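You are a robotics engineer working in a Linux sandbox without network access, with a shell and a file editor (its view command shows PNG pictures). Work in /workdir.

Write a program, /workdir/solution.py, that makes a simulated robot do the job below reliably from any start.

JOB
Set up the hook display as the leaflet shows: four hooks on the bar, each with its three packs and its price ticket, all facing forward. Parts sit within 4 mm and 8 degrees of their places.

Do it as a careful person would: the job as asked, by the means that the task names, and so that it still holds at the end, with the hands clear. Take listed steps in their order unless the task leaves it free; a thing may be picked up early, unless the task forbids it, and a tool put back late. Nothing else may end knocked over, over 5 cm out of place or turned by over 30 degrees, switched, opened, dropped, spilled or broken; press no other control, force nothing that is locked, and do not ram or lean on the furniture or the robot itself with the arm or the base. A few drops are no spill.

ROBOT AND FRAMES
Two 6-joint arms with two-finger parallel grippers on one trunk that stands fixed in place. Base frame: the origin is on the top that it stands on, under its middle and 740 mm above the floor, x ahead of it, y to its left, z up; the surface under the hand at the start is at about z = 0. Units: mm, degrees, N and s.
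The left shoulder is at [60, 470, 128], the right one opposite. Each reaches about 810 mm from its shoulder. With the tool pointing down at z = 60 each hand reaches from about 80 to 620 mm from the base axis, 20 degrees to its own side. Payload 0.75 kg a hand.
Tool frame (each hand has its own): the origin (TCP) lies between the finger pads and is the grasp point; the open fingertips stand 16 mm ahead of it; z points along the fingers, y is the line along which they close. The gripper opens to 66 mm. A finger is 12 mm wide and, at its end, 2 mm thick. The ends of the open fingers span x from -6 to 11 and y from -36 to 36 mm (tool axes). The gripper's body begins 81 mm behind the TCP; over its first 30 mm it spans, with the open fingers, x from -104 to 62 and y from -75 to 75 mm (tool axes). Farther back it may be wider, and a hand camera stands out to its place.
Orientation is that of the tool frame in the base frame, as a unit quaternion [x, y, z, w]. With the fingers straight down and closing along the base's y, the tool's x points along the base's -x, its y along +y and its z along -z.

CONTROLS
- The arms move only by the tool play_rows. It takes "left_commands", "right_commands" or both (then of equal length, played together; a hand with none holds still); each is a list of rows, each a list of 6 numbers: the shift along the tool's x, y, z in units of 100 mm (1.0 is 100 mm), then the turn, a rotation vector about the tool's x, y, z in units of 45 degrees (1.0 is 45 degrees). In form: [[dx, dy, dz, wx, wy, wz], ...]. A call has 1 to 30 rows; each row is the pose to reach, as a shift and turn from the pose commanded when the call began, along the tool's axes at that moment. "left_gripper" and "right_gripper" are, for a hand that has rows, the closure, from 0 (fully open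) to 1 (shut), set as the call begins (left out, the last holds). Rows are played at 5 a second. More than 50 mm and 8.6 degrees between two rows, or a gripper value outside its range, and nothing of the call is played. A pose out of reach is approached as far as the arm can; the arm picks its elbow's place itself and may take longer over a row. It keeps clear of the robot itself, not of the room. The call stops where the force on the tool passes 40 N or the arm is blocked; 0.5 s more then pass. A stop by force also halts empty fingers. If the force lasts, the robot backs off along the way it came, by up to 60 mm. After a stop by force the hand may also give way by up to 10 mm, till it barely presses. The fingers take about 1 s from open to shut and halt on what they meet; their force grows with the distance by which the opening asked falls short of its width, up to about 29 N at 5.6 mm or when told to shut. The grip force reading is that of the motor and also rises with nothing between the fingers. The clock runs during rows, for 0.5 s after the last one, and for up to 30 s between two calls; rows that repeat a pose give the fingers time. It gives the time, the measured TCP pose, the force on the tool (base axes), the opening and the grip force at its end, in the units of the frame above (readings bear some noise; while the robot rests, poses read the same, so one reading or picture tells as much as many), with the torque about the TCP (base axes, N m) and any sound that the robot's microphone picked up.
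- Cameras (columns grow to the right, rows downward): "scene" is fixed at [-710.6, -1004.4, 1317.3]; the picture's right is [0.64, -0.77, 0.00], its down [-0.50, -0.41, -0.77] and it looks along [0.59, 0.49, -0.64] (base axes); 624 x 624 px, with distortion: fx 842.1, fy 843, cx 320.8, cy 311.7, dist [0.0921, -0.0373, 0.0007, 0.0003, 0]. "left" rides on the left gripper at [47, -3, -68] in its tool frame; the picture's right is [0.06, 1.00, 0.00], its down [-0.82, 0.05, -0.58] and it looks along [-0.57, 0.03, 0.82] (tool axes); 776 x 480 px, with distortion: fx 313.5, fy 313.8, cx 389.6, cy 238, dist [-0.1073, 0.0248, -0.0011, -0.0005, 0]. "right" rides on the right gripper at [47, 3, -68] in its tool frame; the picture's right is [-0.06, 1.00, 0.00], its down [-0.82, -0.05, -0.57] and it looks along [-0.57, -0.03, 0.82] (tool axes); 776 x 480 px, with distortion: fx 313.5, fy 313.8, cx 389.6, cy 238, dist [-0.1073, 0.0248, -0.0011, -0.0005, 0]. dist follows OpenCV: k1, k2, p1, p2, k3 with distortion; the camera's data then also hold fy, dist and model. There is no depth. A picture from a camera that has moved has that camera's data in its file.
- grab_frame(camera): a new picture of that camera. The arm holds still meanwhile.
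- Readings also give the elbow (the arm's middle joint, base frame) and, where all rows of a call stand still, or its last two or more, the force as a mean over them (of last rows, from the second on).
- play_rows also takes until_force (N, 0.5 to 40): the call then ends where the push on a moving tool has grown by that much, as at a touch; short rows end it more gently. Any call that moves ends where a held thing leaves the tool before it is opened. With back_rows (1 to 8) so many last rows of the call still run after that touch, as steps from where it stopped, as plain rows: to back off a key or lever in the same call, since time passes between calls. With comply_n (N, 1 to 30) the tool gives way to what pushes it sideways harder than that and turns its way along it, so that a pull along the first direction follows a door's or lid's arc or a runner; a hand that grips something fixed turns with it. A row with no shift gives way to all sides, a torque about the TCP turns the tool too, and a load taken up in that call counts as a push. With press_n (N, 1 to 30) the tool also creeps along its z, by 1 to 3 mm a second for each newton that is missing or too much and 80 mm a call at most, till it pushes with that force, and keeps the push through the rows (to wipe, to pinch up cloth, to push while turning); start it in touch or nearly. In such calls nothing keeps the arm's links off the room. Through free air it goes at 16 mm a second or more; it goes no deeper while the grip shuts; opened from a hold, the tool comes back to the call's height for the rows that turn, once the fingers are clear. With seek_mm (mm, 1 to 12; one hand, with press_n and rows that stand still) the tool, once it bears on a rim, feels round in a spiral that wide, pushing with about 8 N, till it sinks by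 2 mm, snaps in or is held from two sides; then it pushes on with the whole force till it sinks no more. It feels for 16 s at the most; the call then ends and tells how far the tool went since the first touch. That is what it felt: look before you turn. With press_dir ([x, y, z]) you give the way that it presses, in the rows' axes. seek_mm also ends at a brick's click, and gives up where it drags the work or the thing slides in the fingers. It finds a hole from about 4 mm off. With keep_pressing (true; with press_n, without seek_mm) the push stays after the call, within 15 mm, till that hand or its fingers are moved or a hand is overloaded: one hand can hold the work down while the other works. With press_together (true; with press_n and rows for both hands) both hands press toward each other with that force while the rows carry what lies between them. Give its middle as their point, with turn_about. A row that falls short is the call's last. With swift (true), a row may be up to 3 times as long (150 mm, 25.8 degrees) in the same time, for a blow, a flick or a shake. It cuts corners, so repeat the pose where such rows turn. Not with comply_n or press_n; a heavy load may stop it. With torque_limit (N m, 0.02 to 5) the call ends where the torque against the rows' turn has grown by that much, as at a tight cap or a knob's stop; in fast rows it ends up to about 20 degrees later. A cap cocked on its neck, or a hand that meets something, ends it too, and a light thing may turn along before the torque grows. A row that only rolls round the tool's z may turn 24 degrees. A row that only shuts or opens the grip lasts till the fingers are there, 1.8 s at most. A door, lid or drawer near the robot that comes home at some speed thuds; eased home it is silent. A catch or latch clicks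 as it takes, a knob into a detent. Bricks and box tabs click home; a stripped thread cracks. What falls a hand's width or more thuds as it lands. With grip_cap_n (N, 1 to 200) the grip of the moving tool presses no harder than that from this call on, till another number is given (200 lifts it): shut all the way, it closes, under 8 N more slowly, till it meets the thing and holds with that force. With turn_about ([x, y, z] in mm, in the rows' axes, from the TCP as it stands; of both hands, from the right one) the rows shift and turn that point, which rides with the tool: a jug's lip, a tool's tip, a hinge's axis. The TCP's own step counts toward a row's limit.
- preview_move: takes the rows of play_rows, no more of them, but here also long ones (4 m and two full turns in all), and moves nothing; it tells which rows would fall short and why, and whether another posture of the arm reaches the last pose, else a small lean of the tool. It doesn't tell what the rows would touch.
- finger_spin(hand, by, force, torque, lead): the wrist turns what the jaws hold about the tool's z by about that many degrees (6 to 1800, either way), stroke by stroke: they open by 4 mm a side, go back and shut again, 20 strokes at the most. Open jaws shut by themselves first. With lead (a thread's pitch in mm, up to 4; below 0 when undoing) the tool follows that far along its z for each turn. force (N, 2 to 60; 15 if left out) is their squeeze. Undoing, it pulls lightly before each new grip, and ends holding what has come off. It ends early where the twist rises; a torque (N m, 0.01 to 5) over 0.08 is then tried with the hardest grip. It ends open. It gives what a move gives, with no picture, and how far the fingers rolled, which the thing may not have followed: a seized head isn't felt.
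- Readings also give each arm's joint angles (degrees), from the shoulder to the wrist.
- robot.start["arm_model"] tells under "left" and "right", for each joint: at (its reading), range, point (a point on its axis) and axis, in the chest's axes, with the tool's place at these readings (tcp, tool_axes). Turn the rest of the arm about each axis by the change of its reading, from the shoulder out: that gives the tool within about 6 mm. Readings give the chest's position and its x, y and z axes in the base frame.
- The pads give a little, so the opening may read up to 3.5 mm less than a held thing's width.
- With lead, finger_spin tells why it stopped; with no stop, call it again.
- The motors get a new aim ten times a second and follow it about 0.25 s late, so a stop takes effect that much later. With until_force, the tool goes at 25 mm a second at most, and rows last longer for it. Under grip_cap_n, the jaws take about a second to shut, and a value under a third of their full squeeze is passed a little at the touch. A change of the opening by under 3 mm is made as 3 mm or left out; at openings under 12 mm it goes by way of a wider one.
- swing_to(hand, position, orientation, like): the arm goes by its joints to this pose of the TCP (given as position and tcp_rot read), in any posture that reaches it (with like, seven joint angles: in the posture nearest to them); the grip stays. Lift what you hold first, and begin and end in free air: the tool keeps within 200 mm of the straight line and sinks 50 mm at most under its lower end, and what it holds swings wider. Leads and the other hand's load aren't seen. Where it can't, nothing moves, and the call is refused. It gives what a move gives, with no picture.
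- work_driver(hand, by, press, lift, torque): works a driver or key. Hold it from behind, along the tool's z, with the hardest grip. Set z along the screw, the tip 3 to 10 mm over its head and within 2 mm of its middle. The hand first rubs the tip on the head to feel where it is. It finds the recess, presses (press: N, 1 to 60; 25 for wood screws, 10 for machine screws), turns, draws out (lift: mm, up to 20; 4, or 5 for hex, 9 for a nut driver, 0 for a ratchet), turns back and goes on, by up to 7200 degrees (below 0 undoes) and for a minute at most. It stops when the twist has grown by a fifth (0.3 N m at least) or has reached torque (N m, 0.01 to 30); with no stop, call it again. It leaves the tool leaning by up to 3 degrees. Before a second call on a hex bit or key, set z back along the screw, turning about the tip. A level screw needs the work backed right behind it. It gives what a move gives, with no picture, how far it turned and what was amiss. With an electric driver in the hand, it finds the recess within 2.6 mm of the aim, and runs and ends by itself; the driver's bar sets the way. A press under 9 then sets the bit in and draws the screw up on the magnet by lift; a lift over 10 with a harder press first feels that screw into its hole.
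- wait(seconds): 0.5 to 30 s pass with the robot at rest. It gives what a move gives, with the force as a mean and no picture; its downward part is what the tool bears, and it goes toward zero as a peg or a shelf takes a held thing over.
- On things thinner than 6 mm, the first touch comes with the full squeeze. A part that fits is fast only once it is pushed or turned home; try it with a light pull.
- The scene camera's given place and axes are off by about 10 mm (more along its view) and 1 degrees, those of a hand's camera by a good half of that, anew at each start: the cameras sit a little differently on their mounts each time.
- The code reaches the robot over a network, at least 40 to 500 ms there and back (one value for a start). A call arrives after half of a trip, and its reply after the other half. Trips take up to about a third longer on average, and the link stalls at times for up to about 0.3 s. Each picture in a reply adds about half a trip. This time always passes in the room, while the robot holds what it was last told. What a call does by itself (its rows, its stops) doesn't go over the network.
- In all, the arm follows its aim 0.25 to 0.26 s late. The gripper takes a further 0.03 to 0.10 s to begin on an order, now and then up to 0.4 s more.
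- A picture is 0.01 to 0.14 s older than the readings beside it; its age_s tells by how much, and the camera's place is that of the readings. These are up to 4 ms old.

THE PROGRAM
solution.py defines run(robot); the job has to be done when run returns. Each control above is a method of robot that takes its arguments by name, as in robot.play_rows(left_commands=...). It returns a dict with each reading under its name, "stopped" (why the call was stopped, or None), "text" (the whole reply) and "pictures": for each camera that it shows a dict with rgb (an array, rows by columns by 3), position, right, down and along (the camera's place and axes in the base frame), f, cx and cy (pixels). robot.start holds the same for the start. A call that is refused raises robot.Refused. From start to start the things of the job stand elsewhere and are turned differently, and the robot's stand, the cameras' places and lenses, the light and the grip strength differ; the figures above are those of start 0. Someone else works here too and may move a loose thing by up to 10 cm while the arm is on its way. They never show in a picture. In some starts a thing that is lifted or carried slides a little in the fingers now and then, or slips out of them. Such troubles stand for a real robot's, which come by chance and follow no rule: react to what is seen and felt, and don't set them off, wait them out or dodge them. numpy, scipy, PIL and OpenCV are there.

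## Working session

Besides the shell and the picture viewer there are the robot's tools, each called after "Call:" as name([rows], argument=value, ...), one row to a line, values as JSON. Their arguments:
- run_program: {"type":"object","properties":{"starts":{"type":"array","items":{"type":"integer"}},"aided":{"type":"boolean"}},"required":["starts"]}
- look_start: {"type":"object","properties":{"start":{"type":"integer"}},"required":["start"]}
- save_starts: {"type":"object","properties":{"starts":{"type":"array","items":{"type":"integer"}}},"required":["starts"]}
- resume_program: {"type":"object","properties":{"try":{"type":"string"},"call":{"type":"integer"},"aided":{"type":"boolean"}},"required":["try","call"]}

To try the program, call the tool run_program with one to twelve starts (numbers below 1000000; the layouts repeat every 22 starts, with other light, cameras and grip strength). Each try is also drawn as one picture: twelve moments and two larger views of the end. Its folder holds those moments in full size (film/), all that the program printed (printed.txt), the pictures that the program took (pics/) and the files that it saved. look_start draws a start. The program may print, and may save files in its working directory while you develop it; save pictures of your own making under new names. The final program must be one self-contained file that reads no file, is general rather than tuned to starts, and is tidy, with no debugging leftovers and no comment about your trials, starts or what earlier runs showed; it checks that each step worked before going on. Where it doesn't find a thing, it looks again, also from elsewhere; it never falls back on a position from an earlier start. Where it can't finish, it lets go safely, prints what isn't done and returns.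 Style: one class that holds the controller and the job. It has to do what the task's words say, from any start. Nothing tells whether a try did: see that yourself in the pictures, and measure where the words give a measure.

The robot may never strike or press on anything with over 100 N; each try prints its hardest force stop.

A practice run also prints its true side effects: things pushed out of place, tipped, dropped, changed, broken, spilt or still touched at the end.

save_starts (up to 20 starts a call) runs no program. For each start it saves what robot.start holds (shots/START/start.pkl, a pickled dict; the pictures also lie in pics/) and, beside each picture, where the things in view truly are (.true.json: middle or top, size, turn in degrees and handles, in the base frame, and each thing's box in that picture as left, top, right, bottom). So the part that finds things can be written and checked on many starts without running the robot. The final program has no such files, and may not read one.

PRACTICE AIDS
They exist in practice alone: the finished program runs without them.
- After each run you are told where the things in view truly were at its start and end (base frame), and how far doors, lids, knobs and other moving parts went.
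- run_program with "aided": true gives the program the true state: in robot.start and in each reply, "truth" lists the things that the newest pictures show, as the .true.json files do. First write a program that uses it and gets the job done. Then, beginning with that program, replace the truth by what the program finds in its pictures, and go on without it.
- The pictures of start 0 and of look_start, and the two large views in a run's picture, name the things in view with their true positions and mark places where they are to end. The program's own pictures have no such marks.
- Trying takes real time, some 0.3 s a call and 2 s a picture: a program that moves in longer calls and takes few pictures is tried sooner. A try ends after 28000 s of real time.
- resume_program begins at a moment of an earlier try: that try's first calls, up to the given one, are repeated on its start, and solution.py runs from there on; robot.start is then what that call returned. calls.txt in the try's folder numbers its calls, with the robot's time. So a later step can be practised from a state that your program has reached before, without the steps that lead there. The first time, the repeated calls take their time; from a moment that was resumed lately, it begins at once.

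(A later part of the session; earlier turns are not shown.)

View /workdir/runs/057_start185/film.png

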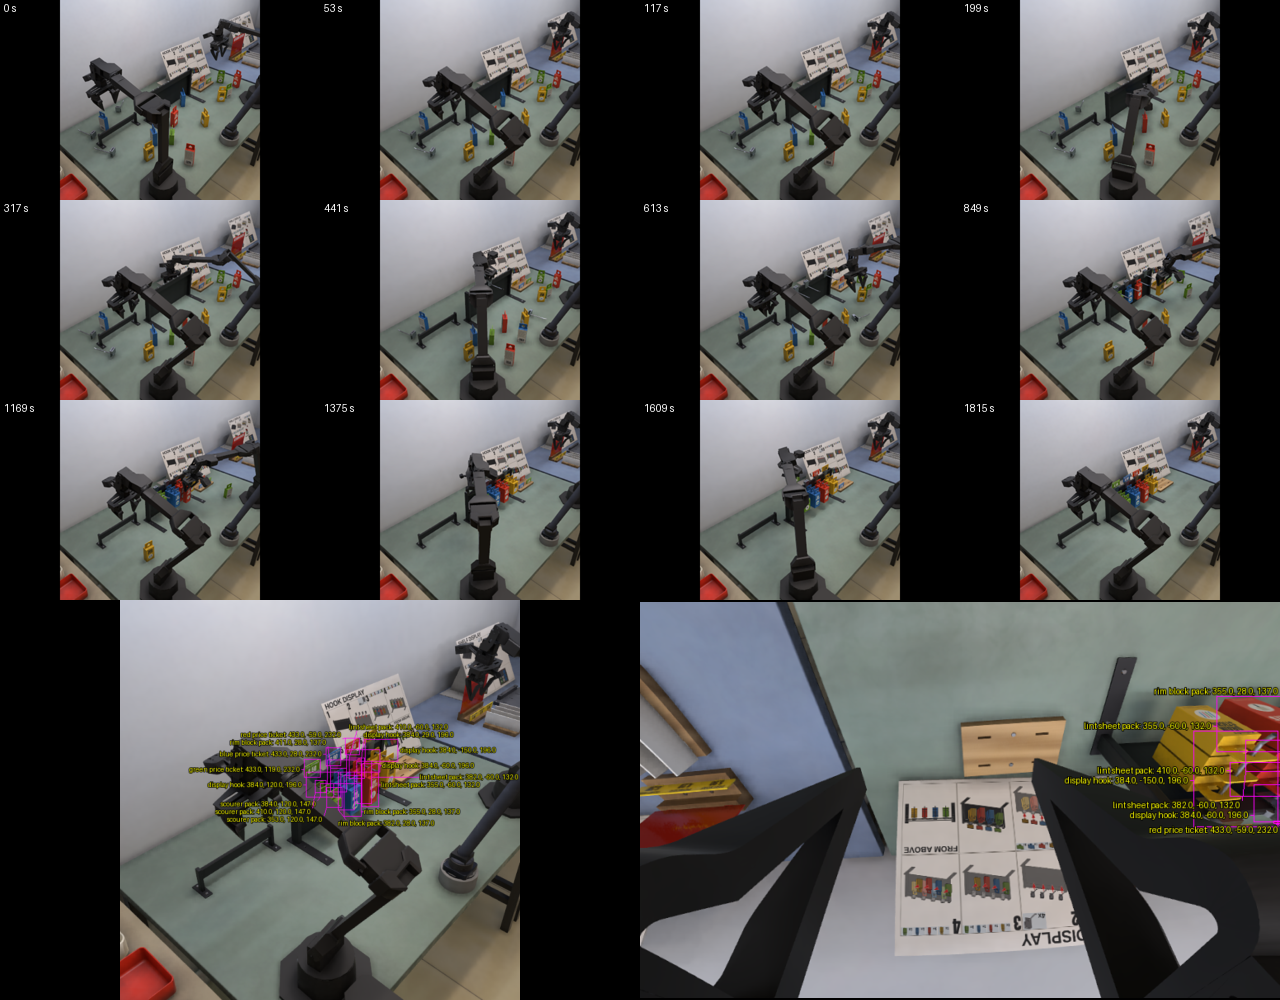

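```bash
cd /workdir; cat src/b_arm.py
```

```text
# ----------------------------------------------------------------------------------------- arms

class Estimate:
    """Unknown numbers that are learnt from linear measurements (a Kalman filter)."""

    def __init__(self, value, spread):
        self.value, self.doubt = np.array(value, float), np.diag(np.square(spread, dtype=float))

    def learn(self, slopes, measured, noise):
        gain = np.linalg.solve(slopes @ self.doubt @ slopes.T + noise, slopes @ self.doubt).T
        self.value = self.value + gain @ (measured - slopes @ self.value)
        self.doubt = self.doubt - gain @ slopes @ self.doubt


def camera_pose(picture):
    """The pose of a hand's camera, turned so that its picture is upright."""
    axes = np.array([picture['right'], picture['down'], picture['along']]).T * [-1, -1, 1]
    return pose(picture['position'], Rotation.from_matrix(axes).as_matrix())


class Arm:
    """What is known of one arm: kinematics, errors of its readings, friction, camera and load.

    Its joints are waist, shoulder, elbow, forearm roll, wrist pitch and wrist roll.
    """

    def __init__(self, name, start):
        model = start['arm_model'][name]
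        chest = np.array(start['chest position'])
        self.name = name
        self.shoulder, elbow, wrist = np.array(model['point'])[[1, 3, 5]] + chest
        self.side = np.sign(self.shoulder[1])
        self.upper, self.fore = np.linalg.norm(elbow - self.shoulder), np.linalg.norm(wrist - elbow)
        self.hand = np.linalg.norm(model['tcp'] + chest - wrist)
        self.note(start)
        crook = self.angles[1] - model['at'][1]
        self.limits = (np.array(model['range'], float)[[0, 1, 3, 4, 5, 6]] + [11, -11]
                       + np.array([0, crook, -crook, 0, 0, 0])[:, None])
        self.limits[1, 1] += 8
        self.limits[2, 0], self.limits[4, 0] = 15, 14
        self.forget_errors()
        self.misses = np.inf  # pictures in a row that should have shown the stand, but did not
        self.lag = Estimate(np.r_[np.zeros(6), 0, 1, 0.5, 0.5, 0.2, 0, 0.28, 0.18, 0.4, 0.1, 0.1, 0.27,
                                  0, 0.44, 0, 0.1, 0, 0, np.zeros(6)],
                            np.repeat([0.15, 0.2, 0.08, 0.05, 0], 6))
        self.lose_aim()
        self.stated_mount = inverse(self.read) @ camera_pose(start['pictures'][name])
        self.mount = self.stated_mount
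        self.gains = View(start['pictures'][name]).white_balance()
        self.parked = self.joints(pose((260, self.side * 480, 330), pointing(0, 10)))
        self.away = False  # from that parking place
        self.overviews = [pose((x, self.side * y, 330), pointing(self.side * heading, 8))
                          for x, y, heading in ((190, 210, -40), (160, 90, -15), (250, 330, -65))]
        self.view = None  # its latest picture
        self.load, self.grip = None, None  # the part that it holds, and how

    def note(self, reply):
        self.read = pose(reply[self.name + '_position'],
                         Rotation.from_quat(reply[self.name + '_tcp_rot']).as_matrix())
        self.width = reply[self.name + '_gripper_width']
        self.leaning = [line for line in reply['text'].splitlines() if self.name in line and 'leant on' in line]

    def joints(self, tool):
        """Joint angles with the elbow up and the wrist bent down; out of reach, a straight arm."""
        wrist = tool[:3, 3] - tool[:3, 2] * self.hand - self.shoulder
        cosine = (wrist @ wrist - self.upper ** 2 - self.fore ** 2) / (2 * self.upper * self.fore)
        bend = math.acos(min(max(cosine, -1), 1))
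        waist = math.atan2(wrist[1], wrist[0])
        lean = (math.atan2(math.hypot(wrist[0], wrist[1]), wrist[2])
                - math.atan2(self.fore * math.sin(bend), self.upper + self.fore * math.cos(bend)))
        cw, sw, cp, sp = math.cos(waist), math.sin(waist), math.cos(lean + bend), math.sin(lean + bend)
        local = np.array([[cp * cw, cp * sw, -sp], [-sw, cw, 0], [sp * cw, sp * sw, cp]]) @ tool[:3, :3]
        return np.degrees([waist, lean, bend, math.atan2(local[1, 2], local[0, 2]),
                           math.acos(min(max(local[2, 2], -1), 1)), math.atan2(local[2, 1], -local[2, 0])])

    def frames(self, joints):
        """The pose of each link, at its near end, and that of the tool."""
        frames, at = [], pose(self.shoulder)
        for axis, by, length in zip(JOINT_AXES, joints, (0, self.upper, self.fore, 0, self.hand, 0)):
            frames.append(at @ pose(rotation=turn(axis * by)))
            at = shifted(frames[-1], frames[-1][:3, 2] * length)
        return np.array(frames)

    def slack(self, joints):
        """Degrees to the nearest end of a joint's range."""
        return min((joints - self.limits[:, 0]).min(), (self.limits[:, 1] - joints).min())

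    def levers(self, joints):
        """How the tool moves for a degree of each joint, and a measure of each joint's load."""
        frames = self.frames(joints)
        points, axes = frames[:, :3, 3], np.einsum('kij,kj->ki', frames[:, :3, :3], JOINT_AXES)
        masses = np.array([(points[1] + points[2]) / 2, (points[2] + points[4]) / 2, (points[4] + points[5]) / 2])
        carried = np.array([[1, 1, 1], [1, 1, 1], [0, 1, 1], [0, 0, 1], [0, 0, 1], [0, 0, 0]])
        moments = np.cross(carried @ masses - carried.sum(1)[:, None] * points, -Z)
        return (np.vstack([np.radians(np.cross(axes, points[5] - points)).T, axes.T]),
                (moments * axes).sum(1) / [800, 800, 400, 100, 100, 100])

    def error_slopes(self, read):
        """How joint offsets, sag, and offsets of tool and base would move the tool."""
        levers, loads = self.levers(self.joints(read))
        return np.hstack([levers, (levers * loads)[:, [1, 2, 4]], np.kron(np.eye(2), read[:3, :3]),
                          leverage(read[:3, 3] - self.shoulder)])

    def error(self, read):
        joints, rest = self.residue
        fading = np.exp(-np.sum((self.joints(read) - joints) ** 2) / (2 * 35 ** 2))
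        return self.error_slopes(read) @ self.errors.value + rest * fading

    def truly(self, read):
        return nudged(read, self.error(read), read[:3, 3])

    def reading_for(self, tool):
        read = tool
        for _ in range(3):
            read = nudged(tool, -self.error(read), tool[:3, 3])
        return read

    @property
    def tool(self):
        return self.truly(self.read)

    @property
    def angles(self):
        return self.joints(self.read)

    def forget_errors(self):
        self.errors = Estimate(np.zeros(21), [1, 1, 1.5, 3, 3, 3, 0.5, 0.5, 0.5,
                                              3, 3, 3, 0.6, 0.6, 0.6, 7, 7, 3, 0.3, 0.3, 0.3])
        self.residue, self.misses = (np.zeros(6), np.zeros(6)), 0

    def calibrate(self, tool, doubt):
        """Learns from the tool's true pose, as a picture showed it."""
        slopes, measured = self.error_slopes(self.read), difference(tool, self.read)
        self.errors.learn(slopes, measured, 4 * doubt + np.diag([0.8] * 3 + [0.15] * 3) ** 2)
        self.residue = self.angles, measured - slopes @ self.errors.value

    def lag_slopes(self, joints, ways):
        """Terms of the angle between each joint and its command after a move these ways: offset,
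        sag, friction, and friction under load."""
        loads = self.levers(joints)[1]
        return np.hstack([np.diag(term) for term in (np.ones(6), loads, -ways, -ways * abs(loads))])

    def command(self, joints, ways):
        """The pose to command so that the joints, in spite of sag and friction, get there."""
        return self.frames(joints - self.lag_slopes(joints, ways) @ self.lag.value[:-6])[5]

    def learn_lag(self, ways):
        """Learns those terms from where a move ended, and the error of the commanded pose as tracked here."""
        joints = self.angles
        levers, surprise = self.levers(joints)[0], difference(self.command(joints, ways), self.aim)
        slopes = np.hstack([levers @ self.lag_slopes(joints, ways), leverage(self.read[:3, 3] - self.aim_pivot)])
        rounding = np.diag([0.3] * 3 + [0.06] * 3) ** 2
        stray = levers.T @ np.linalg.solve(levers @ levers.T + 20 * rounding, surprise)
        noise = np.where(ways != 0, 0.18, 0.8) ** 2 * (1 + (stray / 0.5) ** 2)
        self.lag.doubt[:6, :6] += np.eye(6) * 0.02 ** 2
        self.lag.learn(slopes, slopes @ self.lag.value + surprise, levers * noise @ levers.T + rounding)
        self.aim = nudged(self.aim, self.lag.value[-6:], self.aim_pivot)
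        self.lag.value[-6:] = 0

    def lose_aim(self):
        """Guesses the commanded pose anew, as at the start or after a call was cut short."""
        self.aim_pivot = self.read[:3, 3]
        self.lag.doubt[-6:], self.lag.doubt[:, -6:] = 0, 0
        self.lag.doubt[-6:, -6:] = np.diag([4, 4, 5, 0.7, 0.7, 0.5]) ** 2
        self.aim = self.command(self.angles, np.zeros(6))

    def reach(self, tool, slack=-1.0):
        """The joint readings that bring the tool truly to a pose, or None."""
        joints = self.joints(self.reading_for(tool))
        return joints if self.slack(joints) >= slack else None

    def links(self, tool, width):
        """The shapes of the fingers and of the hand, then of the four links behind it, with their poses."""
        return hand(tool, width) + list(zip((WRIST, CUFF, FOREARM, UPPER_ARM), self.frames(self.joints(tool))[4:0:-1]))

    def laden(self, joints):
        """The same at some joint readings, with the fingers as they are now, led by the load."""
        tool = self.truly(self.frames(joints)[5])
        load = [(self.load.shape, tool @ inverse(self.grip.tool))] if self.load else []
        return load + self.links(tool, self.width)

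    def riders(self):
        """What the camera sees of its own hand, with poses in the camera's frame."""
        return [(shape, inverse(self.mount) @ at) for shape, at in fingers(self.width) + [(YOKE, np.eye(4))]]

    def bodies(self):
        return [Body(*link) for link in self.laden(self.angles)]
```

```bash
cd /workdir; wc -l src/*; sed -n 1,420p src/f_job.py
```

```text
   279 src/a_geometry.py
   189 src/b_arm.py
   416 src/b_things.py
   394 src/c_vision.py
   468 src/d_bench.py
   245 src/e_plan.py
   962 src/f_job.py
  2953 total


# ------------------------------------------------------------------------------------------ job

class Setback(Exception):
    """A step did not work out; the job goes on from what is seen then."""


class Job:
    """The controller of both arms, and the job that it does with them."""

    def __init__(self, robot):
        self.robot = robot
        self.dice = np.random.default_rng(0)
        self.arms = [Arm(name, robot.start) for name in ('left', 'right')]
        self.bench = None
        self.knocks = 0  # moves that were stopped by force
        self.drags = 0  # tries to drag a ticket along the table

    def other(self, arm):
        return self.arms[arm is self.arms[0]]

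    # ---------------------------------------------------------------------------------- motion

    def play(self, arm, poses, **options):
        """Commands some poses, one a row."""
        for k in range(0, len(poses), 20):
            batch = poses[k:k + 20]
            rows = [[*p[:3, 3] / 100, *turn_of(p) / 45] for p in inverse(arm.aim) @ batch]
            try:
                reply = self.robot.play_rows(**{arm.name + '_commands': rows}, **options)
            except self.robot.Refused as refusal:
                raise Setback(f'a move of the {arm.name} arm was refused') from refusal
            arm.aim, stop = batch[-1], reply['stopped']
            self.note(reply)
            if stop or 'out of reach' in reply['text']:
                for each in self.arms if stop else [arm]:
                    each.lose_aim()
                self.knocks += bool(stop) and 'left the tool' not in stop
                self.check_load(arm)
                raise Setback(f'the {arm.name} arm {"was stopped" if stop else "fell short"}')
        self.check_load(arm)

    def note(self, reply):
        for arm in self.arms:
            arm.note(reply)
            for line in arm.leaning:
                print(f'Warning: {line}.')
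            if arm.load:
                arm.load.pose = arm.tool @ inverse(arm.grip.tool)

    def check_load(self, arm):
        """Notices when the load has slipped out of the fingers, or nearly so."""
        part = arm.load
        if part and arm.width < arm.grip.least:
            self.note(self.robot.wait(seconds=1.5))
            if arm.width > 0.6:
                arm.grip = arm.grip.slid(arm.width)
                self.look(arm)
                raise Setback(f'a {part.kind} slid in the {arm.name} hand')
            arm.load = None
            self.bench.forget(part)
            self.set_fingers(arm, arm.grip.opening)
            raise Setback(f'a {part.kind} slipped out of the {arm.name} hand')

    def follow(self, arm, path, touching=False):
        """Leads the joints through some angles, making up for their sag and friction."""
        ways, turned, poses = np.zeros(6), arm.angles, [arm.aim]
        for joints in path:
            ways = np.where(abs(joints - turned) > 0.08, np.sign(joints - turned), ways)
            turned = np.where((joints - turned) * ways > 0, joints, turned)
            last, goal = poses[-1], arm.command(joints, ways)
            step = difference(goal, last)
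            count = int(max(np.linalg.norm(step[:3]) / 48, np.linalg.norm(step[3:]) / 8.4)) + 1
            poses += [between(last, goal, (k + 1) / count) for k in range(count)]
        self.play(arm, poses[1:])
        if np.linalg.norm(difference(arm.frames(path[-1])[5], arm.read)) > 25:
            arm.lose_aim()
            raise Setback(f'the {arm.name} arm is not where it was sent')
        if not touching:
            arm.learn_lag(ways)

    @staticmethod
    def eased(rows):
        """Shares of a move that takes so many rows at full speed, begun and ended gently."""
        steps = np.r_[0.4, np.ones(int(rows)), 0.4]
        return np.cumsum(steps) / steps.sum()

    def swing(self, arm, waypoints):
        """Goes from one set of joint angles to the next; at half the pace once it has knocked into something."""
        path, a, pace = [], arm.angles, np.array([42, 7.8]) / (2 if self.knocks else 1)
        for b in waypoints:
            tools = [arm.frames(a + (b - a) * share)[5] for share in np.linspace(0, 1, 6)]
            steps = np.array([difference(p, q) for p, q in zip(tools, tools[1:])]).reshape(-1, 2, 3)
            path += [a + (b - a) * share for share in self.eased(5 * (np.linalg.norm(steps, axis=2) / pace).max())]
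            a = b
        self.follow(arm, path)

    def go(self, arm, goal):
        """Goes to some joint angles by a clear route."""
        room = Room(self.bench.obstacles() + self.other(arm).bodies())
        waypoints = None if goal is None else route(arm, arm.angles, goal, room, self.dice)
        if waypoints is None:
            raise Setback(f'the {arm.name} arm finds no clear route')
        arm.away = True
        self.swing(arm, waypoints)
        arm.away = goal is not arm.parked

    def travel(self, arm, goal):
        """The same, with the other arm out of the way unless that holds something."""
        other = self.other(arm)
        if other.away and not other.load:
            self.go(other, other.parked)
        self.go(arm, goal)

    def glide(self, arm, tools, pace=14, touching=False):
        """Moves the tool along straight lines, by so many mm a row."""
        path, a = [], arm.read
        for b in map(arm.reading_for, tools):
            rows = np.linalg.norm(difference(b, a) * [1, 1, 1, 3, 3, 3]) / pace
            path += [arm.joints(between(a, b, share)) for share in self.eased(rows)]
            a = b
        self.follow(arm, path, touching)

    def settle(self, arm, tool, within, point=(0, 0, 0)):
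        """Brings a point of the tool to within some mm of its place, along each base axis. Every joint
        that is moved stops a little off its aim, so only those that matter are. Returns the miss."""
        weights = np.r_[np.ones(3) / within, np.ones(3) * 0.5]
        for attempt in range(12):
            miss = difference(tool, arm.tool, point)
            last = 11 if np.linalg.norm(miss) < 5 else 3
            if np.linalg.norm(miss * weights) < 0.9 + attempt / 10 or attempt == last or arm.leaning:
                break
            levers = leverage(arm.read[:3, :3] @ point) @ arm.levers(arm.angles)[0] * weights[:, None]
            choices = []
            for used in list(itertools.product((0, 1), repeat=6))[1:]:
                step = np.linalg.solve((levers * used).T @ (levers * used) + np.eye(6) * 0.02,
                                       (levers * used).T @ (miss * weights))
                choices.append((np.sum((levers @ step - miss * weights) ** 2) + np.sum((0.12 * levers * used) ** 2)
                                + 9 * np.sum((abs(step) < 0.09) * used), step))
            self.follow(arm, [arm.angles + min(choices, key=lambda choice: choice[0])[1]])
        return difference(tool, arm.tool, point)[:3]

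    def set_fingers(self, arm, width, squeeze=200):
        self.play(arm, [arm.aim], grip_cap_n=squeeze, **{arm.name + '_gripper': 1 - width / 66})

    def shut_fingers(self, arm, squeeze):
        """Closes the fingers on a part. One that turns square between them may cut the call short."""
        knocks = self.knocks
        try:
            self.set_fingers(arm, 0, squeeze)
        except Setback:
            if self.knocks == knocks:
                self.set_fingers(arm, 0, squeeze)

    # --------------------------------------------------------------------------------- looking

    def photograph(self, arm):
        view = View(self.robot.grab_frame(camera=arm.name)['pictures'][arm.name], arm.gains)
        arm.read, arm.view = view.pose @ inverse(arm.stated_mount), view
        view.riders = arm.riders()
        return view

    def look(self, arm):
        """Takes a picture and learns what it can from it."""
        view = self.photograph(arm)
        if arm.load:
            self.bench.find_in_hand(view, arm)
            view.riders.append((arm.load.shape, inverse(arm.grip.tool @ arm.mount)))
        view.pose = arm.tool @ arm.mount
        self.bench.study(view, arm)
        if arm.load:
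            arm.load.pose = arm.tool @ inverse(arm.grip.tool)
        return view

    def find_camera(self, arm):
        """Measures the camera's place on the hand from how it sees the fingers. Returns whether that worked."""
        view, tips = self.photograph(arm), [Body(*finger) for finger in fingers(arm.width)]
        view.riders = []
        for attempt in range(30):
            view.pose = shifted(arm.stated_mount, self.dice.normal(size=3) * min(3 * attempt, 9))
            view.loosen([8, 8, 8, 0.4, 0.4, 0.4], arm.stated_mount)
            if [hunt(view, view, tips) for _ in range(2)][-1] > 0.95:
                arm.mount = view.pose
                return True
        return False

    def get_ready(self):
        """Measures each camera's place with the fingers held before the wall, then finds the stand."""
        for arm in self.arms:
            self.swing(arm, [arm.parked])
            for tilt in (65, 75, 55):
                self.swing(arm, [arm.joints(pose((390, arm.side * 330, 340), pointing(0, tilt)))])
                if self.find_camera(arm):
                    break
            self.swing(arm, [arm.parked])
        for k, arm in itertools.product(range(3), self.arms):
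            self.swing(arm, [arm.joints(arm.overviews[k])])
            view = self.photograph(arm)
            view.pose = arm.tool @ arm.mount
            origin = Bench.find_stand(view, arm.tool[:3, 3])
            if origin is not None:
                self.bench, arm.away = Bench(origin, self.arms, self.dice), True
                self.bench.study(view, arm)
                return True
            self.swing(arm, [arm.parked])
        return False

    def take_bearings(self, arm):
        """Learns afresh how an arm's readings err, from a picture of the whole stand."""
        arm.forget_errors()
        for tool in arm.overviews:
            joints = arm.reach(shifted(tool, self.bench.origin * Y))
            if joints is not None:
                self.travel(arm, joints)
                if self.look(arm).located:
                    break
        arm.misses = 0

    def outlooks(self, arm, points, heading=180, tilts=(-25, 30), ranges=(230, 420)):
        """Some poses of the tool, within reach, in which its camera is aimed at these points."""
        tools = []
        for target in self.dice.choice(points, 600):
            axes = pointing(self.dice.uniform(-heading, heading), self.dice.uniform(*tilts))
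            ray = axes @ unit(np.array([self.dice.uniform(-0.7, -0.1), self.dice.uniform(-0.3, 0.3), 1]))
            tool = pose(target - ray * self.dice.uniform(*ranges) - axes @ arm.mount[:3, 3], axes)
            if HEADROOM + 25 < tool[2, 3] < 400 and len(tools) < 50 and arm.slack(arm.joints(tool)) > 4:
                tools.append(tool)
        return tools

    def vantage(self, choices, points, then=None):
        """Of some tool poses for each arm, the arm and the joint angles that give the best view of
        some points, for the least travel to there and on to where the arm is to go then."""
        holders = [body for arm in self.arms if arm.load for body in arm.bodies()]
        bodies, options = self.bench.things() + holders, []
        for arm, tools in choices.items():
            view = copy.copy(arm.view)
            view.riders = arm.riders()
            for tool in tools:
                view.pose, joints = tool @ arm.mount, arm.joints(tool)
                effort = travel_length(arm.angles, joints) + 700 * self.other(arm).away
                if then is not None:
                    effort += 3 * travel_length(joints, then)
                options.append((self.bench.coverage(view, points, bodies).mean() / (1500 + effort), arm, tool))
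        room, holder = Room(self.bench.obstacles()), Room(holders)
        for gain, arm, tool in sorted(options, key=lambda option: -option[0]):
            joints = arm.reach(tool)
            if gain > 0 and joints is not None:
                placed = arm.laden(joints)
                if height(placed) == HEADROOM and room.clear(placed, 18) and holder.clear(placed, 60):
                    return arm, joints
        return None, None

    def survey(self):
        """Looks about till every part is found and has been seen well, or looking brings no more."""
        bench = self.bench
        for count in range(36):
            for arm in self.arms:
                if arm.misses > 1:
                    self.take_bearings(arm)
            unsure, missing = [part for part in bench.parts if part.unsure], bench.missing()
            points = [bench.cells] + [part.surroundings() for part in unsure]
            if count % 3 == 2 and any(kind.name == 'ticket' for kind in missing):
                points += [apply(at, Z * 35) for at in bench.sockets()] * 6
            weights, points = bench.unseen * bool(missing), np.vstack(points)
            if not unsure and weights.sum() < 2:
                break
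            weights = np.r_[weights, [4] * (len(points) - len(weights))]
            points = self.dice.choice(points, 300, p=weights / weights.sum())
            unread = next((part for part in unsure if part.trusted), None)
            choices = {arm: [tool for tool in self.outlooks(arm, points)
                             if not unread or unread.shows_face(tool @ arm.mount)] for arm in self.arms}
            arm, joints = self.vantage(choices, points)
            if arm is None:
                break
            self.travel(arm, joints)
            view = self.look(arm)
            for part in unsure:
                telling = not part.trusted or part.shows_face(view.pose)
                part.looks += bench.coverage(view, part.middle[None], [])[0] * telling + 0.15
            bench.unseen *= 0.95

    # -------------------------------------------------------------------------------- planning

    def source(self, part, bodies=None):
        bodies = self.bench.obstacles(part) if bodies is None else bodies
        for arm in self.arms:
            if arm.load is part:
                return Station(part.shape, [part.pose], bodies + arm.bodies()[1:])
        return Station(part.shape, way_up(part, bodies), bodies + self.bench.beyond(part), allowance=part.allowance)

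    def target(self, slot, part):
        return Station(part.shape, slot.way(), self.bench.obstacles(part), slot, slot.failures)

    def pickups(self, part, bodies=None):
        """The ways to get hold of a part, as the beginnings of moves."""
        for arm in self.arms:
            if arm.load is part:
                return [Move(0, arm, part, arm.grip, ())]
        source = self.source(part, bodies)
        return [Move(grip.cost + 0.6 * self.other(arm).away + part.failures + part.misgiving(grip), arm, part, grip,
                     (source,)) for arm in self.arms for grip in part.kind.grips + part.grips if source.way]

    def awkwardness(self, part, bodies):
        """What it costs to get hold of a part among some bodies."""
        move = cheapest(self.pickups(part, bodies), 5)
        return move.cost - part.failures if move else np.inf

    def examine(self, part):
        """Searches for further grips if the usual ones leave little room at a part. If none leaves
        enough, less has to do."""
        lasting = self.bench.lasting(part)
        for bodies, bearable in ((lasting, 3.5), (self.bench.obstacles(part), 9)):
            source = self.source(part, bodies)
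            if source.way and part.searches < 6 and self.awkwardness(part, bodies) > bearable + 3 * bool(part.grips):
                part.searches += 1
                for arm in self.arms:
                    part.grips += source.improvise(arm, part.kind.holds, self.dice)
                if self.awkwardness(part, lasting) == np.inf:
                    part.allowance = min(1.5 * part.searches, 6)
                    self.examine(part)
                return

    def delivery(self, parts, slots, bearable=np.inf):
        """The best move that takes one of the parts straight to one of the slots, unless it is too awkward."""
        moves = []
        for part in parts:
            pickups = [move for move in self.pickups(part) if move.grip.cost < FIRM]
            for target in (self.target(slot, part) for slot in slots if slot.kind is part.kind):
                moves += [move._replace(cost=move.cost + target.cost, stations=(target,) + move.stations)
                          for move in pickups]
        move = cheapest(moves)
        return move if move and move.cost < bearable + 2 * move.part.moves else None

    def spots(self, part, rest, avoid):
        """Free places on the table where a part could rest in a given way. They are clear of the
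        display, unless the part is due and so will not stay."""
        bench = self.bench
        passing = avoid is None and any(slot.kind is part.kind for slot in self.due())
        bodies = bench.obstacles(part) + [bench.display] * (not passing)
        room, spots = Room(bodies), []
        cells = bench.cells[(bench.cells[:, 0] > 70) & (bench.cells[:, 0] < bench.origin[0] - 60)
                            & (abs(bench.cells[:, 1]) < 600)]
        if avoid is not None:
            cells = cells[np.linalg.norm((cells - avoid)[:, :2], axis=1) > 190]
        odds = 1 + 4 * (abs(cells[:, 1]) < 150)
        for space in (48, 32, 20):
            for cell in self.dice.choice(cells, 900, p=odds / odds.sum()):
                at = pose(rotation=turn(Z * self.dice.uniform(-180, 180) * self.dice.choice([0.2, 1]))) @ rest
                at = shifted(at, (cell - apply(at, part.shape.middle)) * [1, 1, 0])
                if len(spots) < 120 and room.clear([(part.shape, shifted(at, Z * 50))], space) and \
                        all(body is None for _, body in room.gaps([(part.shape, at)], 0.65 * space)):
                    hindering = gap(part.shape, at, DISPLAY, bench.display.pose, 48) < 48
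                    if passing or not hindering:
                        spots.append(Station(part.shape, [shifted(at, Z * 40), at], bodies, None,
                                             (48 - space) / 14 + hindering))
            if len(spots) > 80:
                break
        return spots

    def goals(self, part, most):
        """Some arms and grips, as moves, with which a part could be fitted once its turn has come."""
        bench, goals = self.bench, []
        slots = [slot for slot in bench.slots if slot.kind is part.kind and not slot.filled]
        for slot, arm in itertools.product(slots if part.kind is HOOKS else slots[:1], self.arms):
            target = Station(part.shape, slot.way(), bench.lasting(part))
            moves = [Move(grip.cost, arm, part, grip, (target,)) for grip in part.kind.firm]
            goals += itertools.islice(feasible(moves), most)
        return goals

    def relays(self, part, avoid=None):
        """Yields moves that put a part down elsewhere, the best first, each with whether the part
        could be taken to a slot from there."""
        goals, pickups = self.goals(part, 6), self.pickups(part)
        for rest in (*part.kind.rests[:4], grounded(part.shape, part.pose[:3, :3])):
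            suited = [move for move in pickups if lowest([(HAND, rest @ move.grip.tool)]) > 8]
            by_arm = [feasible([move for move in suited if move.arm is arm]) for arm in self.arms]
            spots, tried = None, set()
            while len(tried) < 16 and (firsts := [move for moves in by_arm for move in itertools.islice(moves, 10)]):
                spots, moves = self.spots(part, rest, avoid) if spots is None else spots, []
                for spot in spots:
                    onward = min((goal.cost + spot.strain(goal.arm, goal.grip) for goal in goals), default=np.inf)
                    far = np.linalg.norm((spot.way[-1] - part.pose)[:2, 3]) / 700
                    aside = np.linalg.norm((spot.way[-1][:3, 3] - self.bench.middle)[:2]) / 150
                    moves += [move._replace(cost=move.cost + spot.cost + far + min(onward, 8 + aside), stations=(spot,))
                              for move in firsts if spot not in tried]
                for move in feasible(moves, 400, tried):
                    tried.add(move.stations[0])
                    yield move, any(feasible([goal._replace(stations=move.stations) for goal in goals]))
            if tried:
                return

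    def relay(self, part, avoid=None, makeshift=True):
        """The best of those moves from which the part can go on; else, as a makeshift, the best."""
        first = None
        for move, leads_on in self.relays(part, avoid):
            if leads_on:
                return move
            first = first or move
        return first if makeshift else None

    def clear_away(self, part):
        """A move that takes a part on toward its slot, or else just away from the display."""
        return self.relay(part, makeshift=False) or self.relay(part, self.bench.origin)

    def meeting(self, giving, taking):
        """A move that begins as one does and leads to a place in the air where another can take over."""
        def rate(at):
            place = Station(shape, [at], [])
            return sum(place.strain(move.arm, move.grip) + (at[2] @ move.grip.tool[:, 2] + 1) ** 2
                       for move in (giving, taking))

        shape, bodies = giving.part.shape, self.bench.obstacles(giving.part)
        poses = [pose(self.bench.middle + self.dice.uniform((-50, -60, 190), (20, 60, 280)), axes)
                 for axes in Rotation.random(1500, rng=self.dice).as_matrix()]
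        for at in sorted(poses, key=rate)[:12]:
            cost = rate(at)
            for one, other in itertools.permutations((giving, taking)):
                links = [Body(*link) for link in other.arm.links(at @ other.grip.tool, other.grip.width)]
                cost += Station(shape, [at], bodies + links).access(one.arm, one.grip)[0]
```

```bash
cd /workdir; sed -n 420,760p src/f_job.py
```

```text
                cost += Station(shape, [at], bodies + links).access(one.arm, one.grip)[0]
            if cost < 2.5:
                return giving._replace(cost=giving.cost + cost, stations=(Station(shape, [at], bodies, taking=taking),))
        return None

    def handover(self, part):
        """A move that passes a part to the other hand, which can then fit it, or else pass it back."""
        def returns():
            for arm, grip in itertools.product(self.arms, part.kind.firm):
                goal = next((goal for goal in goals if goal.arm is not arm and grip.suits(goal.grip)), None)
                if goal:
                    yield Move(grip.cost + goal.cost, arm, part, grip, ())

        pickups, goals = self.pickups(part), sorted(self.goals(part, 60), key=lambda move: move.cost)
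        givings = [move for arm in self.arms
                   for move in itertools.islice(feasible([move for move in pickups if move.arm is arm]), 60)]
        for takings in (goals, returns()) if givings else ():
            pairs = [(giving, taking) for taking in takings for giving in givings if giving.arm is not taking.arm]
            pairs.sort(key=lambda pair: pair[0].cost + 1.5 * pair[1].cost)
            for pair in itertools.islice((pair for pair in pairs[:6000] if pair[0].grip.suits(pair[1].grip)), 20):
                if move := self.meeting(*pair):
                    return move
        return None

    def clear_middle(self, part):
        """A move that makes room for a part where both hands can reach it."""
        def distance(other):
            return np.linalg.norm((other.middle - self.bench.middle)[:2])

        others = [p for p in self.bench.loose()
                  if p is not part and p.slot is None and p.moves < 4 and distance(p) < 150]
        if any(feasible(self.pickups(part))):
            return next(filter(None, (self.relay(p, self.bench.middle) for p in sorted(others, key=distance))), None)
        return None

    def unblock(self, part, margin=np.inf):
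        """A move that clears away a neighbour which keeps the hand from a part, or from those grips on it
        that come within a margin of the best."""
        def choices(*gone):
            moves = feasible(self.pickups(part, self.bench.obstacles(part, *gone)))
            return sum(move.cost < best + margin for move in itertools.islice(moves, 6))

        best = self.awkwardness(part, self.bench.lasting(part)) + part.failures
        others = [p for p in self.bench.loose() if p is not part and p.kind.name != 'ticket' and p.moves < 4]
        neighbours = sorted(others, key=lambda p: np.linalg.norm(p.middle - part.middle))[:4]
        now = choices()
        if choices(*neighbours) > now:
            for count in (1, 2, 3, 4):
                for gone in itertools.combinations(neighbours, count):
                    if choices(*gone) > now:
                        move = next(filter(None, (self.relay(p, part.middle) for p in gone)), None)
                        if move:
                            return move
        return None

    def ways_out(self, part):
        """The best ways, with their costs, along which a flat ticket could be dragged to where a hand has more room."""
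        def freedom(at):
            tools = [pose(at[:3, 3] + Z * 18, pointing(*lean))
                     for lean in itertools.product(range(0, 360, 30), (0, 25))]
            return np.mean([any(arm.slack(arm.joints(tool)) > 4 and room.clear(arm.links(tool, 46), 4)
                                for arm in self.arms) for tool in tools])

        room, ways = Room(self.bench.obstacles(part) + [self.bench.display]), []
        for far, heading in itertools.product((60, 110, 160, 210), range(0, 360, 30)):
            end = shifted(part.pose, turn(Z * heading) @ X * far)
            met = (body for at in stepped([part.pose, end], 8)[2:] for _, body in room.gaps([(part.shape, at)], 1))
            if self.bench.on_table(end[:3, 3] - X * 60) and not any(met) and (share := freedom(end)) > 0.15:
                ways.append((8 * (1 - share) + far / 200, [shifted(end, Z * 12), end, part.pose]))
        return sorted(ways, key=lambda entry: entry[0])[:8]

    def dig_out(self, part):
        """A move that takes off a pack which hangs in the way to a part, or that drags a flat ticket
        out of a tight place."""
        @functools.cache
        def stations(*gone):
            return [Station(part.shape, way, bench.obstacles(part, *gone), cost=cost + 2 * len(gone))
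                    for cost, way in ways]

        bench, moves = self.bench, []
        hung = [slot.part for slot in bench.slots[::-1] if slot.filled and slot.kind.name == 'pack']
        source, packs = self.source(part, bench.obstacles(part, *hung)), Room(hung)
        if part.flat and self.drags < 6:
            ways, grips, margin = self.ways_out(part), touches(part), 4
        elif not part.flat and source.way and any(np.linalg.norm(pack.middle - part.middle) < 200 for pack in hung):
            for arm in self.arms * (not part.stuck):
                part.grips += source.improvise(arm, part.kind.holds, self.dice)
            ways, grips, margin = [(0, source.way)], part.kind.grips + part.grips, 25
        else:
            return None
        for arm, grip in itertools.product(self.arms, grips):
            tool = part.pose @ grip.tool
            if arm.slack(arm.joints(tool)) > 2 and source.rooms[0].clear(links := arm.links(tool, grip.opening), 2):
                met = [pack for _, pack in packs.gaps(links, margin) if pack]
                gone = [pack for pack in hung
                        if any(p.kind is pack.kind and p.middle[0] >= pack.middle[0] for p in met)]
                moves += [Move(grip.cost + part.misgiving(grip) + station.cost, arm, part, grip, (station,))
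                          for station in stations(*gone) if all(pack.moves < 5 for pack in gone)]
        move = cheapest(moves, 30)
        part.stuck = move is not None
        for pack in hung if move else ():
            if pack not in move.stations[0].bodies:
                return self.relay(pack, part.middle - X * 160)
        return move if part.flat else None

    def is_stuck(self, part):
        """Whether a part has to be dug out. A flat ticket has to if the fingers cannot get it, or if
        packs are about to cover it."""
        if part.stuck or len(part.snags) > 2:
            return True
        beneath = gap(part.shape, shifted(part.pose, Z * 100), DISPLAY, self.bench.display.pose, 10) < 10
        return part.flat and (beneath and self.due()[0].kind.name == 'pack' or not any(feasible(self.pickups(part))))

    def in_the_way(self, part):
        """Whether a loose part would hinder the display, or be hard to reach once that is full."""
        bench = self.bench
        if part.kind.name == 'ticket' and not part.stuck or part.failures > 5:
            return False
        distance = gap(part.shape, part.pose, DISPLAY, bench.display.pose, 150)
        if distance < 42 or part.stuck:
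            return True
        if not part.reachable and (distance < 150 or part.middle[0] > bench.origin[0]):
            bodies = bench.fixed + bench.bounds + [bench.display]
            part.reachable = not part.grips and self.awkwardness(part, bodies) < 3.5
            return not part.reachable and not any(slot.filled for slot in bench.steps[1])
        return False

    def due(self):
        """The empty slots of the leaflet's first unfinished step."""
        for step in self.bench.steps:
            slots = [slot for slot in step if slot.failures < 6 and self.bench.is_open(slot)]
            if slots:
                return slots
        return []

    def next_move(self, slots):
        """What hinders is cleared away first; then the parts that are due go to their slots."""
        held = [arm.load for arm in self.arms if arm.load]
        loose = [part for part in self.bench.loose() if part.moves < 7 and len(part.snags) < 6 and not held]
        hindering = sorted(filter(self.in_the_way, loose), key=lambda part: (part.failures, -part.middle[2]))
        wanted = sorted((part for part in held or loose if any(slot.kind is part.kind for slot in slots)),
                        key=lambda part: part.failures + part.moves)
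        deliver = functools.partial(self.delivery, slots=slots)
        deliver_well = functools.partial(deliver, bearable=4.5)
        pass_on = functools.partial(self.relay, makeshift=False)
        direct = ((deliver_well, [wanted]), (pass_on, [part for part in wanted if part.kind.name != 'ticket']),
                  (self.handover, [part for part in wanted if len(part.snags) < 4 or not held]), (deliver, [wanted]))
        for planner, parts in (*direct, (self.relay, held)) if held else (
                (self.dig_out, filter(self.is_stuck, loose)),
                (self.examine, hindering), (deliver_well, [hindering] * (len(hindering) == 1)),
                (functools.partial(self.unblock, margin=1), [part for part in hindering if part.grips]),
                (self.clear_away, hindering), (self.unblock, hindering), *direct,
                (self.examine, wanted), (self.unblock, wanted),
                (self.relay, [part for part in wanted if not part.moves or part.pose[2, 2] < 0.9]),
                (self.clear_middle, wanted), (self.relay, wanted), (self.dig_out, wanted)):
            move = next(filter(None, map(planner, parts)), None)
            if move:
                return move
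        return None

    # -------------------------------------------------------------------------------- handling

    def approach(self, arm, part, grip, tool):
        """The grip, the part's way up and the hand's way in, for the part as it was last seen. A grip
        that was searched for is refined from how the tool is turned. A part that has no room to turn
        square in the fingers leaves the way the hand came."""
        if part not in self.bench.parts:
            raise Setback(f'a {part.kind} is not where it was')
        source = self.source(part)
        if source.way is None:
            raise Setback(f'a {part.kind} is caught')
        if grip.hold:
            grip = grip.hold.grip(grip.shares, (inverse(part.pose) @ tool)[:3, :3])
            for step in (1, 1, 2, 1):
                if source.rate(arm, grip) + 0.1 * grip.skew < 8:
                    grip = source.polish(arm, grip, step, self.dice)[1]
        outside = source.way_in(arm, grip)
        if outside is None:
            raise Setback(f'the hand no longer fits at a {part.kind}')
        squared = source.way[0] @ grip.tool @ inverse(grip.other)
        if grip.skew > 10 and not source.rooms[0].clear([(part.shape, squared)], 0):
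            return grip, way_up(part, source.bodies, (outside - part.pose @ grip.tool)[:3, 3]) or source.way, outside
        return grip, source.way, outside

    def take(self, arm, part, grip):
        """Looks at a part from afar and from near, grips it and lifts it."""
        grip, way, outside = self.approach(arm, part, grip, part.pose @ grip.tool)
        near, giver, slot = arm.reach(outside), self.other(arm), part.slot
        tools = [shifted(outside, Z * up - outside[:3, 2] * back) for back in (20, 50, 80, 110, 140) for up in (0, 40)]
        tools += [arm.frames(near - [0, back, 0, 0, 0, 0])[5] for back in (10, 16)]
        tools += self.outlooks(arm, part.surroundings(), tilts=(-25, 60 if giver.load else 30))
        if abs(arm.width - 66) > 3:
            self.set_fingers(arm, 66)
        _, joints = self.vantage({arm: tools}, part.surroundings(), near)
        if joints is not None:
            self.travel(arm, joints)
            self.look(arm)
        for _ in range(3):
            grip, way, outside = self.approach(arm, part, grip, outside)
            if abs(arm.width - grip.opening) > 3:
                self.set_fingers(arm, grip.opening)
            self.travel(arm, arm.reach(outside))
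            before, part.nearest = part.pose, np.inf
            view = self.look(arm)
            grip, way, outside = self.approach(arm, part, grip, outside)
            if part.seen == view.number and np.linalg.norm(difference(part.pose, before)) < 7:
                break
        else:
            if not giver.load:
                self.bench.forget(part)
            raise Setback(f'a {part.kind} does not show clearly')
        self.grasp(arm, part, grip, outside)
        if giver.load:
            self.let_go(giver, Station(part.shape, way, self.bench.obstacles() + arm.bodies()[1:]))
        else:
            self.lift(arm, way, slot)
        self.look(arm)

    def lift(self, arm, way, slot):
        """Draws the load free along its way up. One that does not come along is left where it was."""
        part, tools = arm.load, [shifted(arm.tool, (at - way[-1])[:3, 3]) for at in way[::-1]]
        try:
            self.glide(arm, tools[1:])
            if np.linalg.norm(difference(tools[-1], arm.tool)) > 15:
                raise Setback(f'a {part.kind} is held fast')
        except Setback:
            if arm.load:
                self.glide(arm, tools[:1], touching=True)
                self.let_go(arm, Station(part.shape, way[-1:], self.bench.obstacles(), slot))
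                part.moves += 1
            raise

    def grasp(self, arm, part, grip, outside):
        """Goes in from a pose outside and closes the fingers on a part. Fingertips that are to be
        near the table are set down on it."""
        tool = part.pose @ grip.tool
        above = shifted(tool, Z * max(3 - lowest(hand(tool, grip.opening)), 0))
        self.glide(arm, [outside, above] if np.linalg.norm(difference(outside, arm.tool)) > 4 else [above])
        if np.linalg.norm(self.settle(arm, above, 1.6)) < 5:
            if above[2, 3] > tool[2, 3]:
                self.glide(arm, [between(above, tool, 1.8)], 3, True)
            self.shut_fingers(arm, part.kind.squeeze(grip))
        if not grip.least < arm.width < grip.width + 2.5:
            self.set_fingers(arm, grip.opening)
            self.glide(arm, [outside])
            part.question()
            self.look(arm)
            raise Setback(f'the fingers missed a {part.kind}')
        arm.load, arm.grip = part, grip.closed(inverse(arm.tool) @ tool, arm.width)
        if part.slot:
            part.slot.part, part.slot = None, None

    def let_go(self, arm, station):
        """Opens the fingers and draws the hand back."""
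        part, grip = arm.load, copy.copy(arm.grip)
        outside, tool = station.way_in(arm, grip), station.way[-1] @ grip.tool
        arm.load = None
        part.leave(station.slot)
        self.set_fingers(arm, grip.opening, part.kind.squeeze(grip))
        self.glide(arm, [shifted(arm.tool, -28 * tool[:3, 2] if outside is None else (outside - tool)[:3, 3])])

    def drag(self, arm, part, grip, way):
        """Sets the shut fingertips on a flat ticket and draws it along the table. It is then looked for anew."""
        outside, end, above = (at @ grip.tool for at in way)
        self.drags += 1
        self.set_fingers(arm, 0)
        self.travel(arm, arm.reach(outside))
        self.look(arm)
        self.glide(arm, [above])
        self.settle(arm, above, 2)
        self.glide(arm, [shifted(tool, Z * -10) for tool in (above, end)], 7, True)
        self.glide(arm, [outside])
        if part in self.bench.parts:
            part.pose = way[1]
            self.bench.forget(part)

    def keep_watch(self, arm):
        """Brings the other hand to where its camera faces this one's load."""
        watcher, part = self.other(arm), arm.load
        self.set_fingers(watcher, 66)
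        points = apply(part.pose, part.kind.skin[part.kind.normals[:, 0] < -0.9][::6] * 1.3 - X * 2)
        tools = [tool for _ in range(5) for tool in self.outlooks(watcher, points, 50, (20, 80), (190, 340))
                 if part.shows_face(tool @ watcher.mount, 0.6)]
        joints = self.vantage({watcher: tools}, points)[1]
        if joints is not None:
            self.go(watcher, joints)

    def find_load(self, arm):
        """Whether the pictures show just how the load is held. For a ticket, that takes the other hand's camera."""
        part, watcher, view = arm.load, self.other(arm), self.look(arm)
        for attempt in range(4 if part.kind.name == 'ticket' else 0):
            if attempt or not watcher.away:
                self.keep_watch(arm)
            view = self.look(watcher)
            if part.seen == view.number:
                break
        return part.seen == view.number

    def reassess(self, arm, station):
        """Looks at the load and at where it is to go. Returns that station as it is then known."""
        part, slot = arm.load, station.slot
        if slot is None:
            self.look(arm)
        elif not self.find_load(arm):
            arm.grip = arm.grip.slid(arm.width)
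            raise Setback(f'the {part.kind} does not show in the hand')
        elif part.kind is HOOKS and not arm.view.located:
            self.take_bearings(arm)
            raise Setback('the bar is not where it was expected')
        station = Station(part.shape, slot.way() if slot else station.way, self.bench.obstacles(), slot)
        free = self.bench.is_open(slot) if slot else station.rooms[0].clear([(part.shape, station.way[0])], 10)
        if not free or station.way_in(arm, arm.grip) is None:
            raise Setback(f'the {part.kind} cannot be put down as it is held')
        return station

    def put(self, arm, station):
        """Brings the load to a slot, a spot or the other hand, lets go of it there and looks at it."""
        part, slot, taking = arm.load, station.slot, station.taking
        self.travel(arm, arm.reach(station.way[0] @ arm.grip.tool))
        for _ in range(4):
            station = self.reassess(arm, station)
            miss = np.linalg.norm(difference(station.way[0], part.pose, part.shape.middle))
            if miss < 6:
                break
            if miss < 15:
                self.carry(arm, station.way[:1])
            else:
                self.travel(arm, arm.reach(station.way[0] @ arm.grip.tool))
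        if taking:
            self.take(taking.arm, part, taking.grip)
            return
        if slot:
            self.mount(arm, slot)
        else:
            self.set_down(arm, station.way[-1])
        self.let_go(arm, station)
        self.look(arm)

    def carry(self, arm, way, within=None):
        """Moves the load through some poses of its own. Returns by how much it misses the last."""
        if np.linalg.norm(difference(way[0], arm.load.pose)[3:]) > 25:
```

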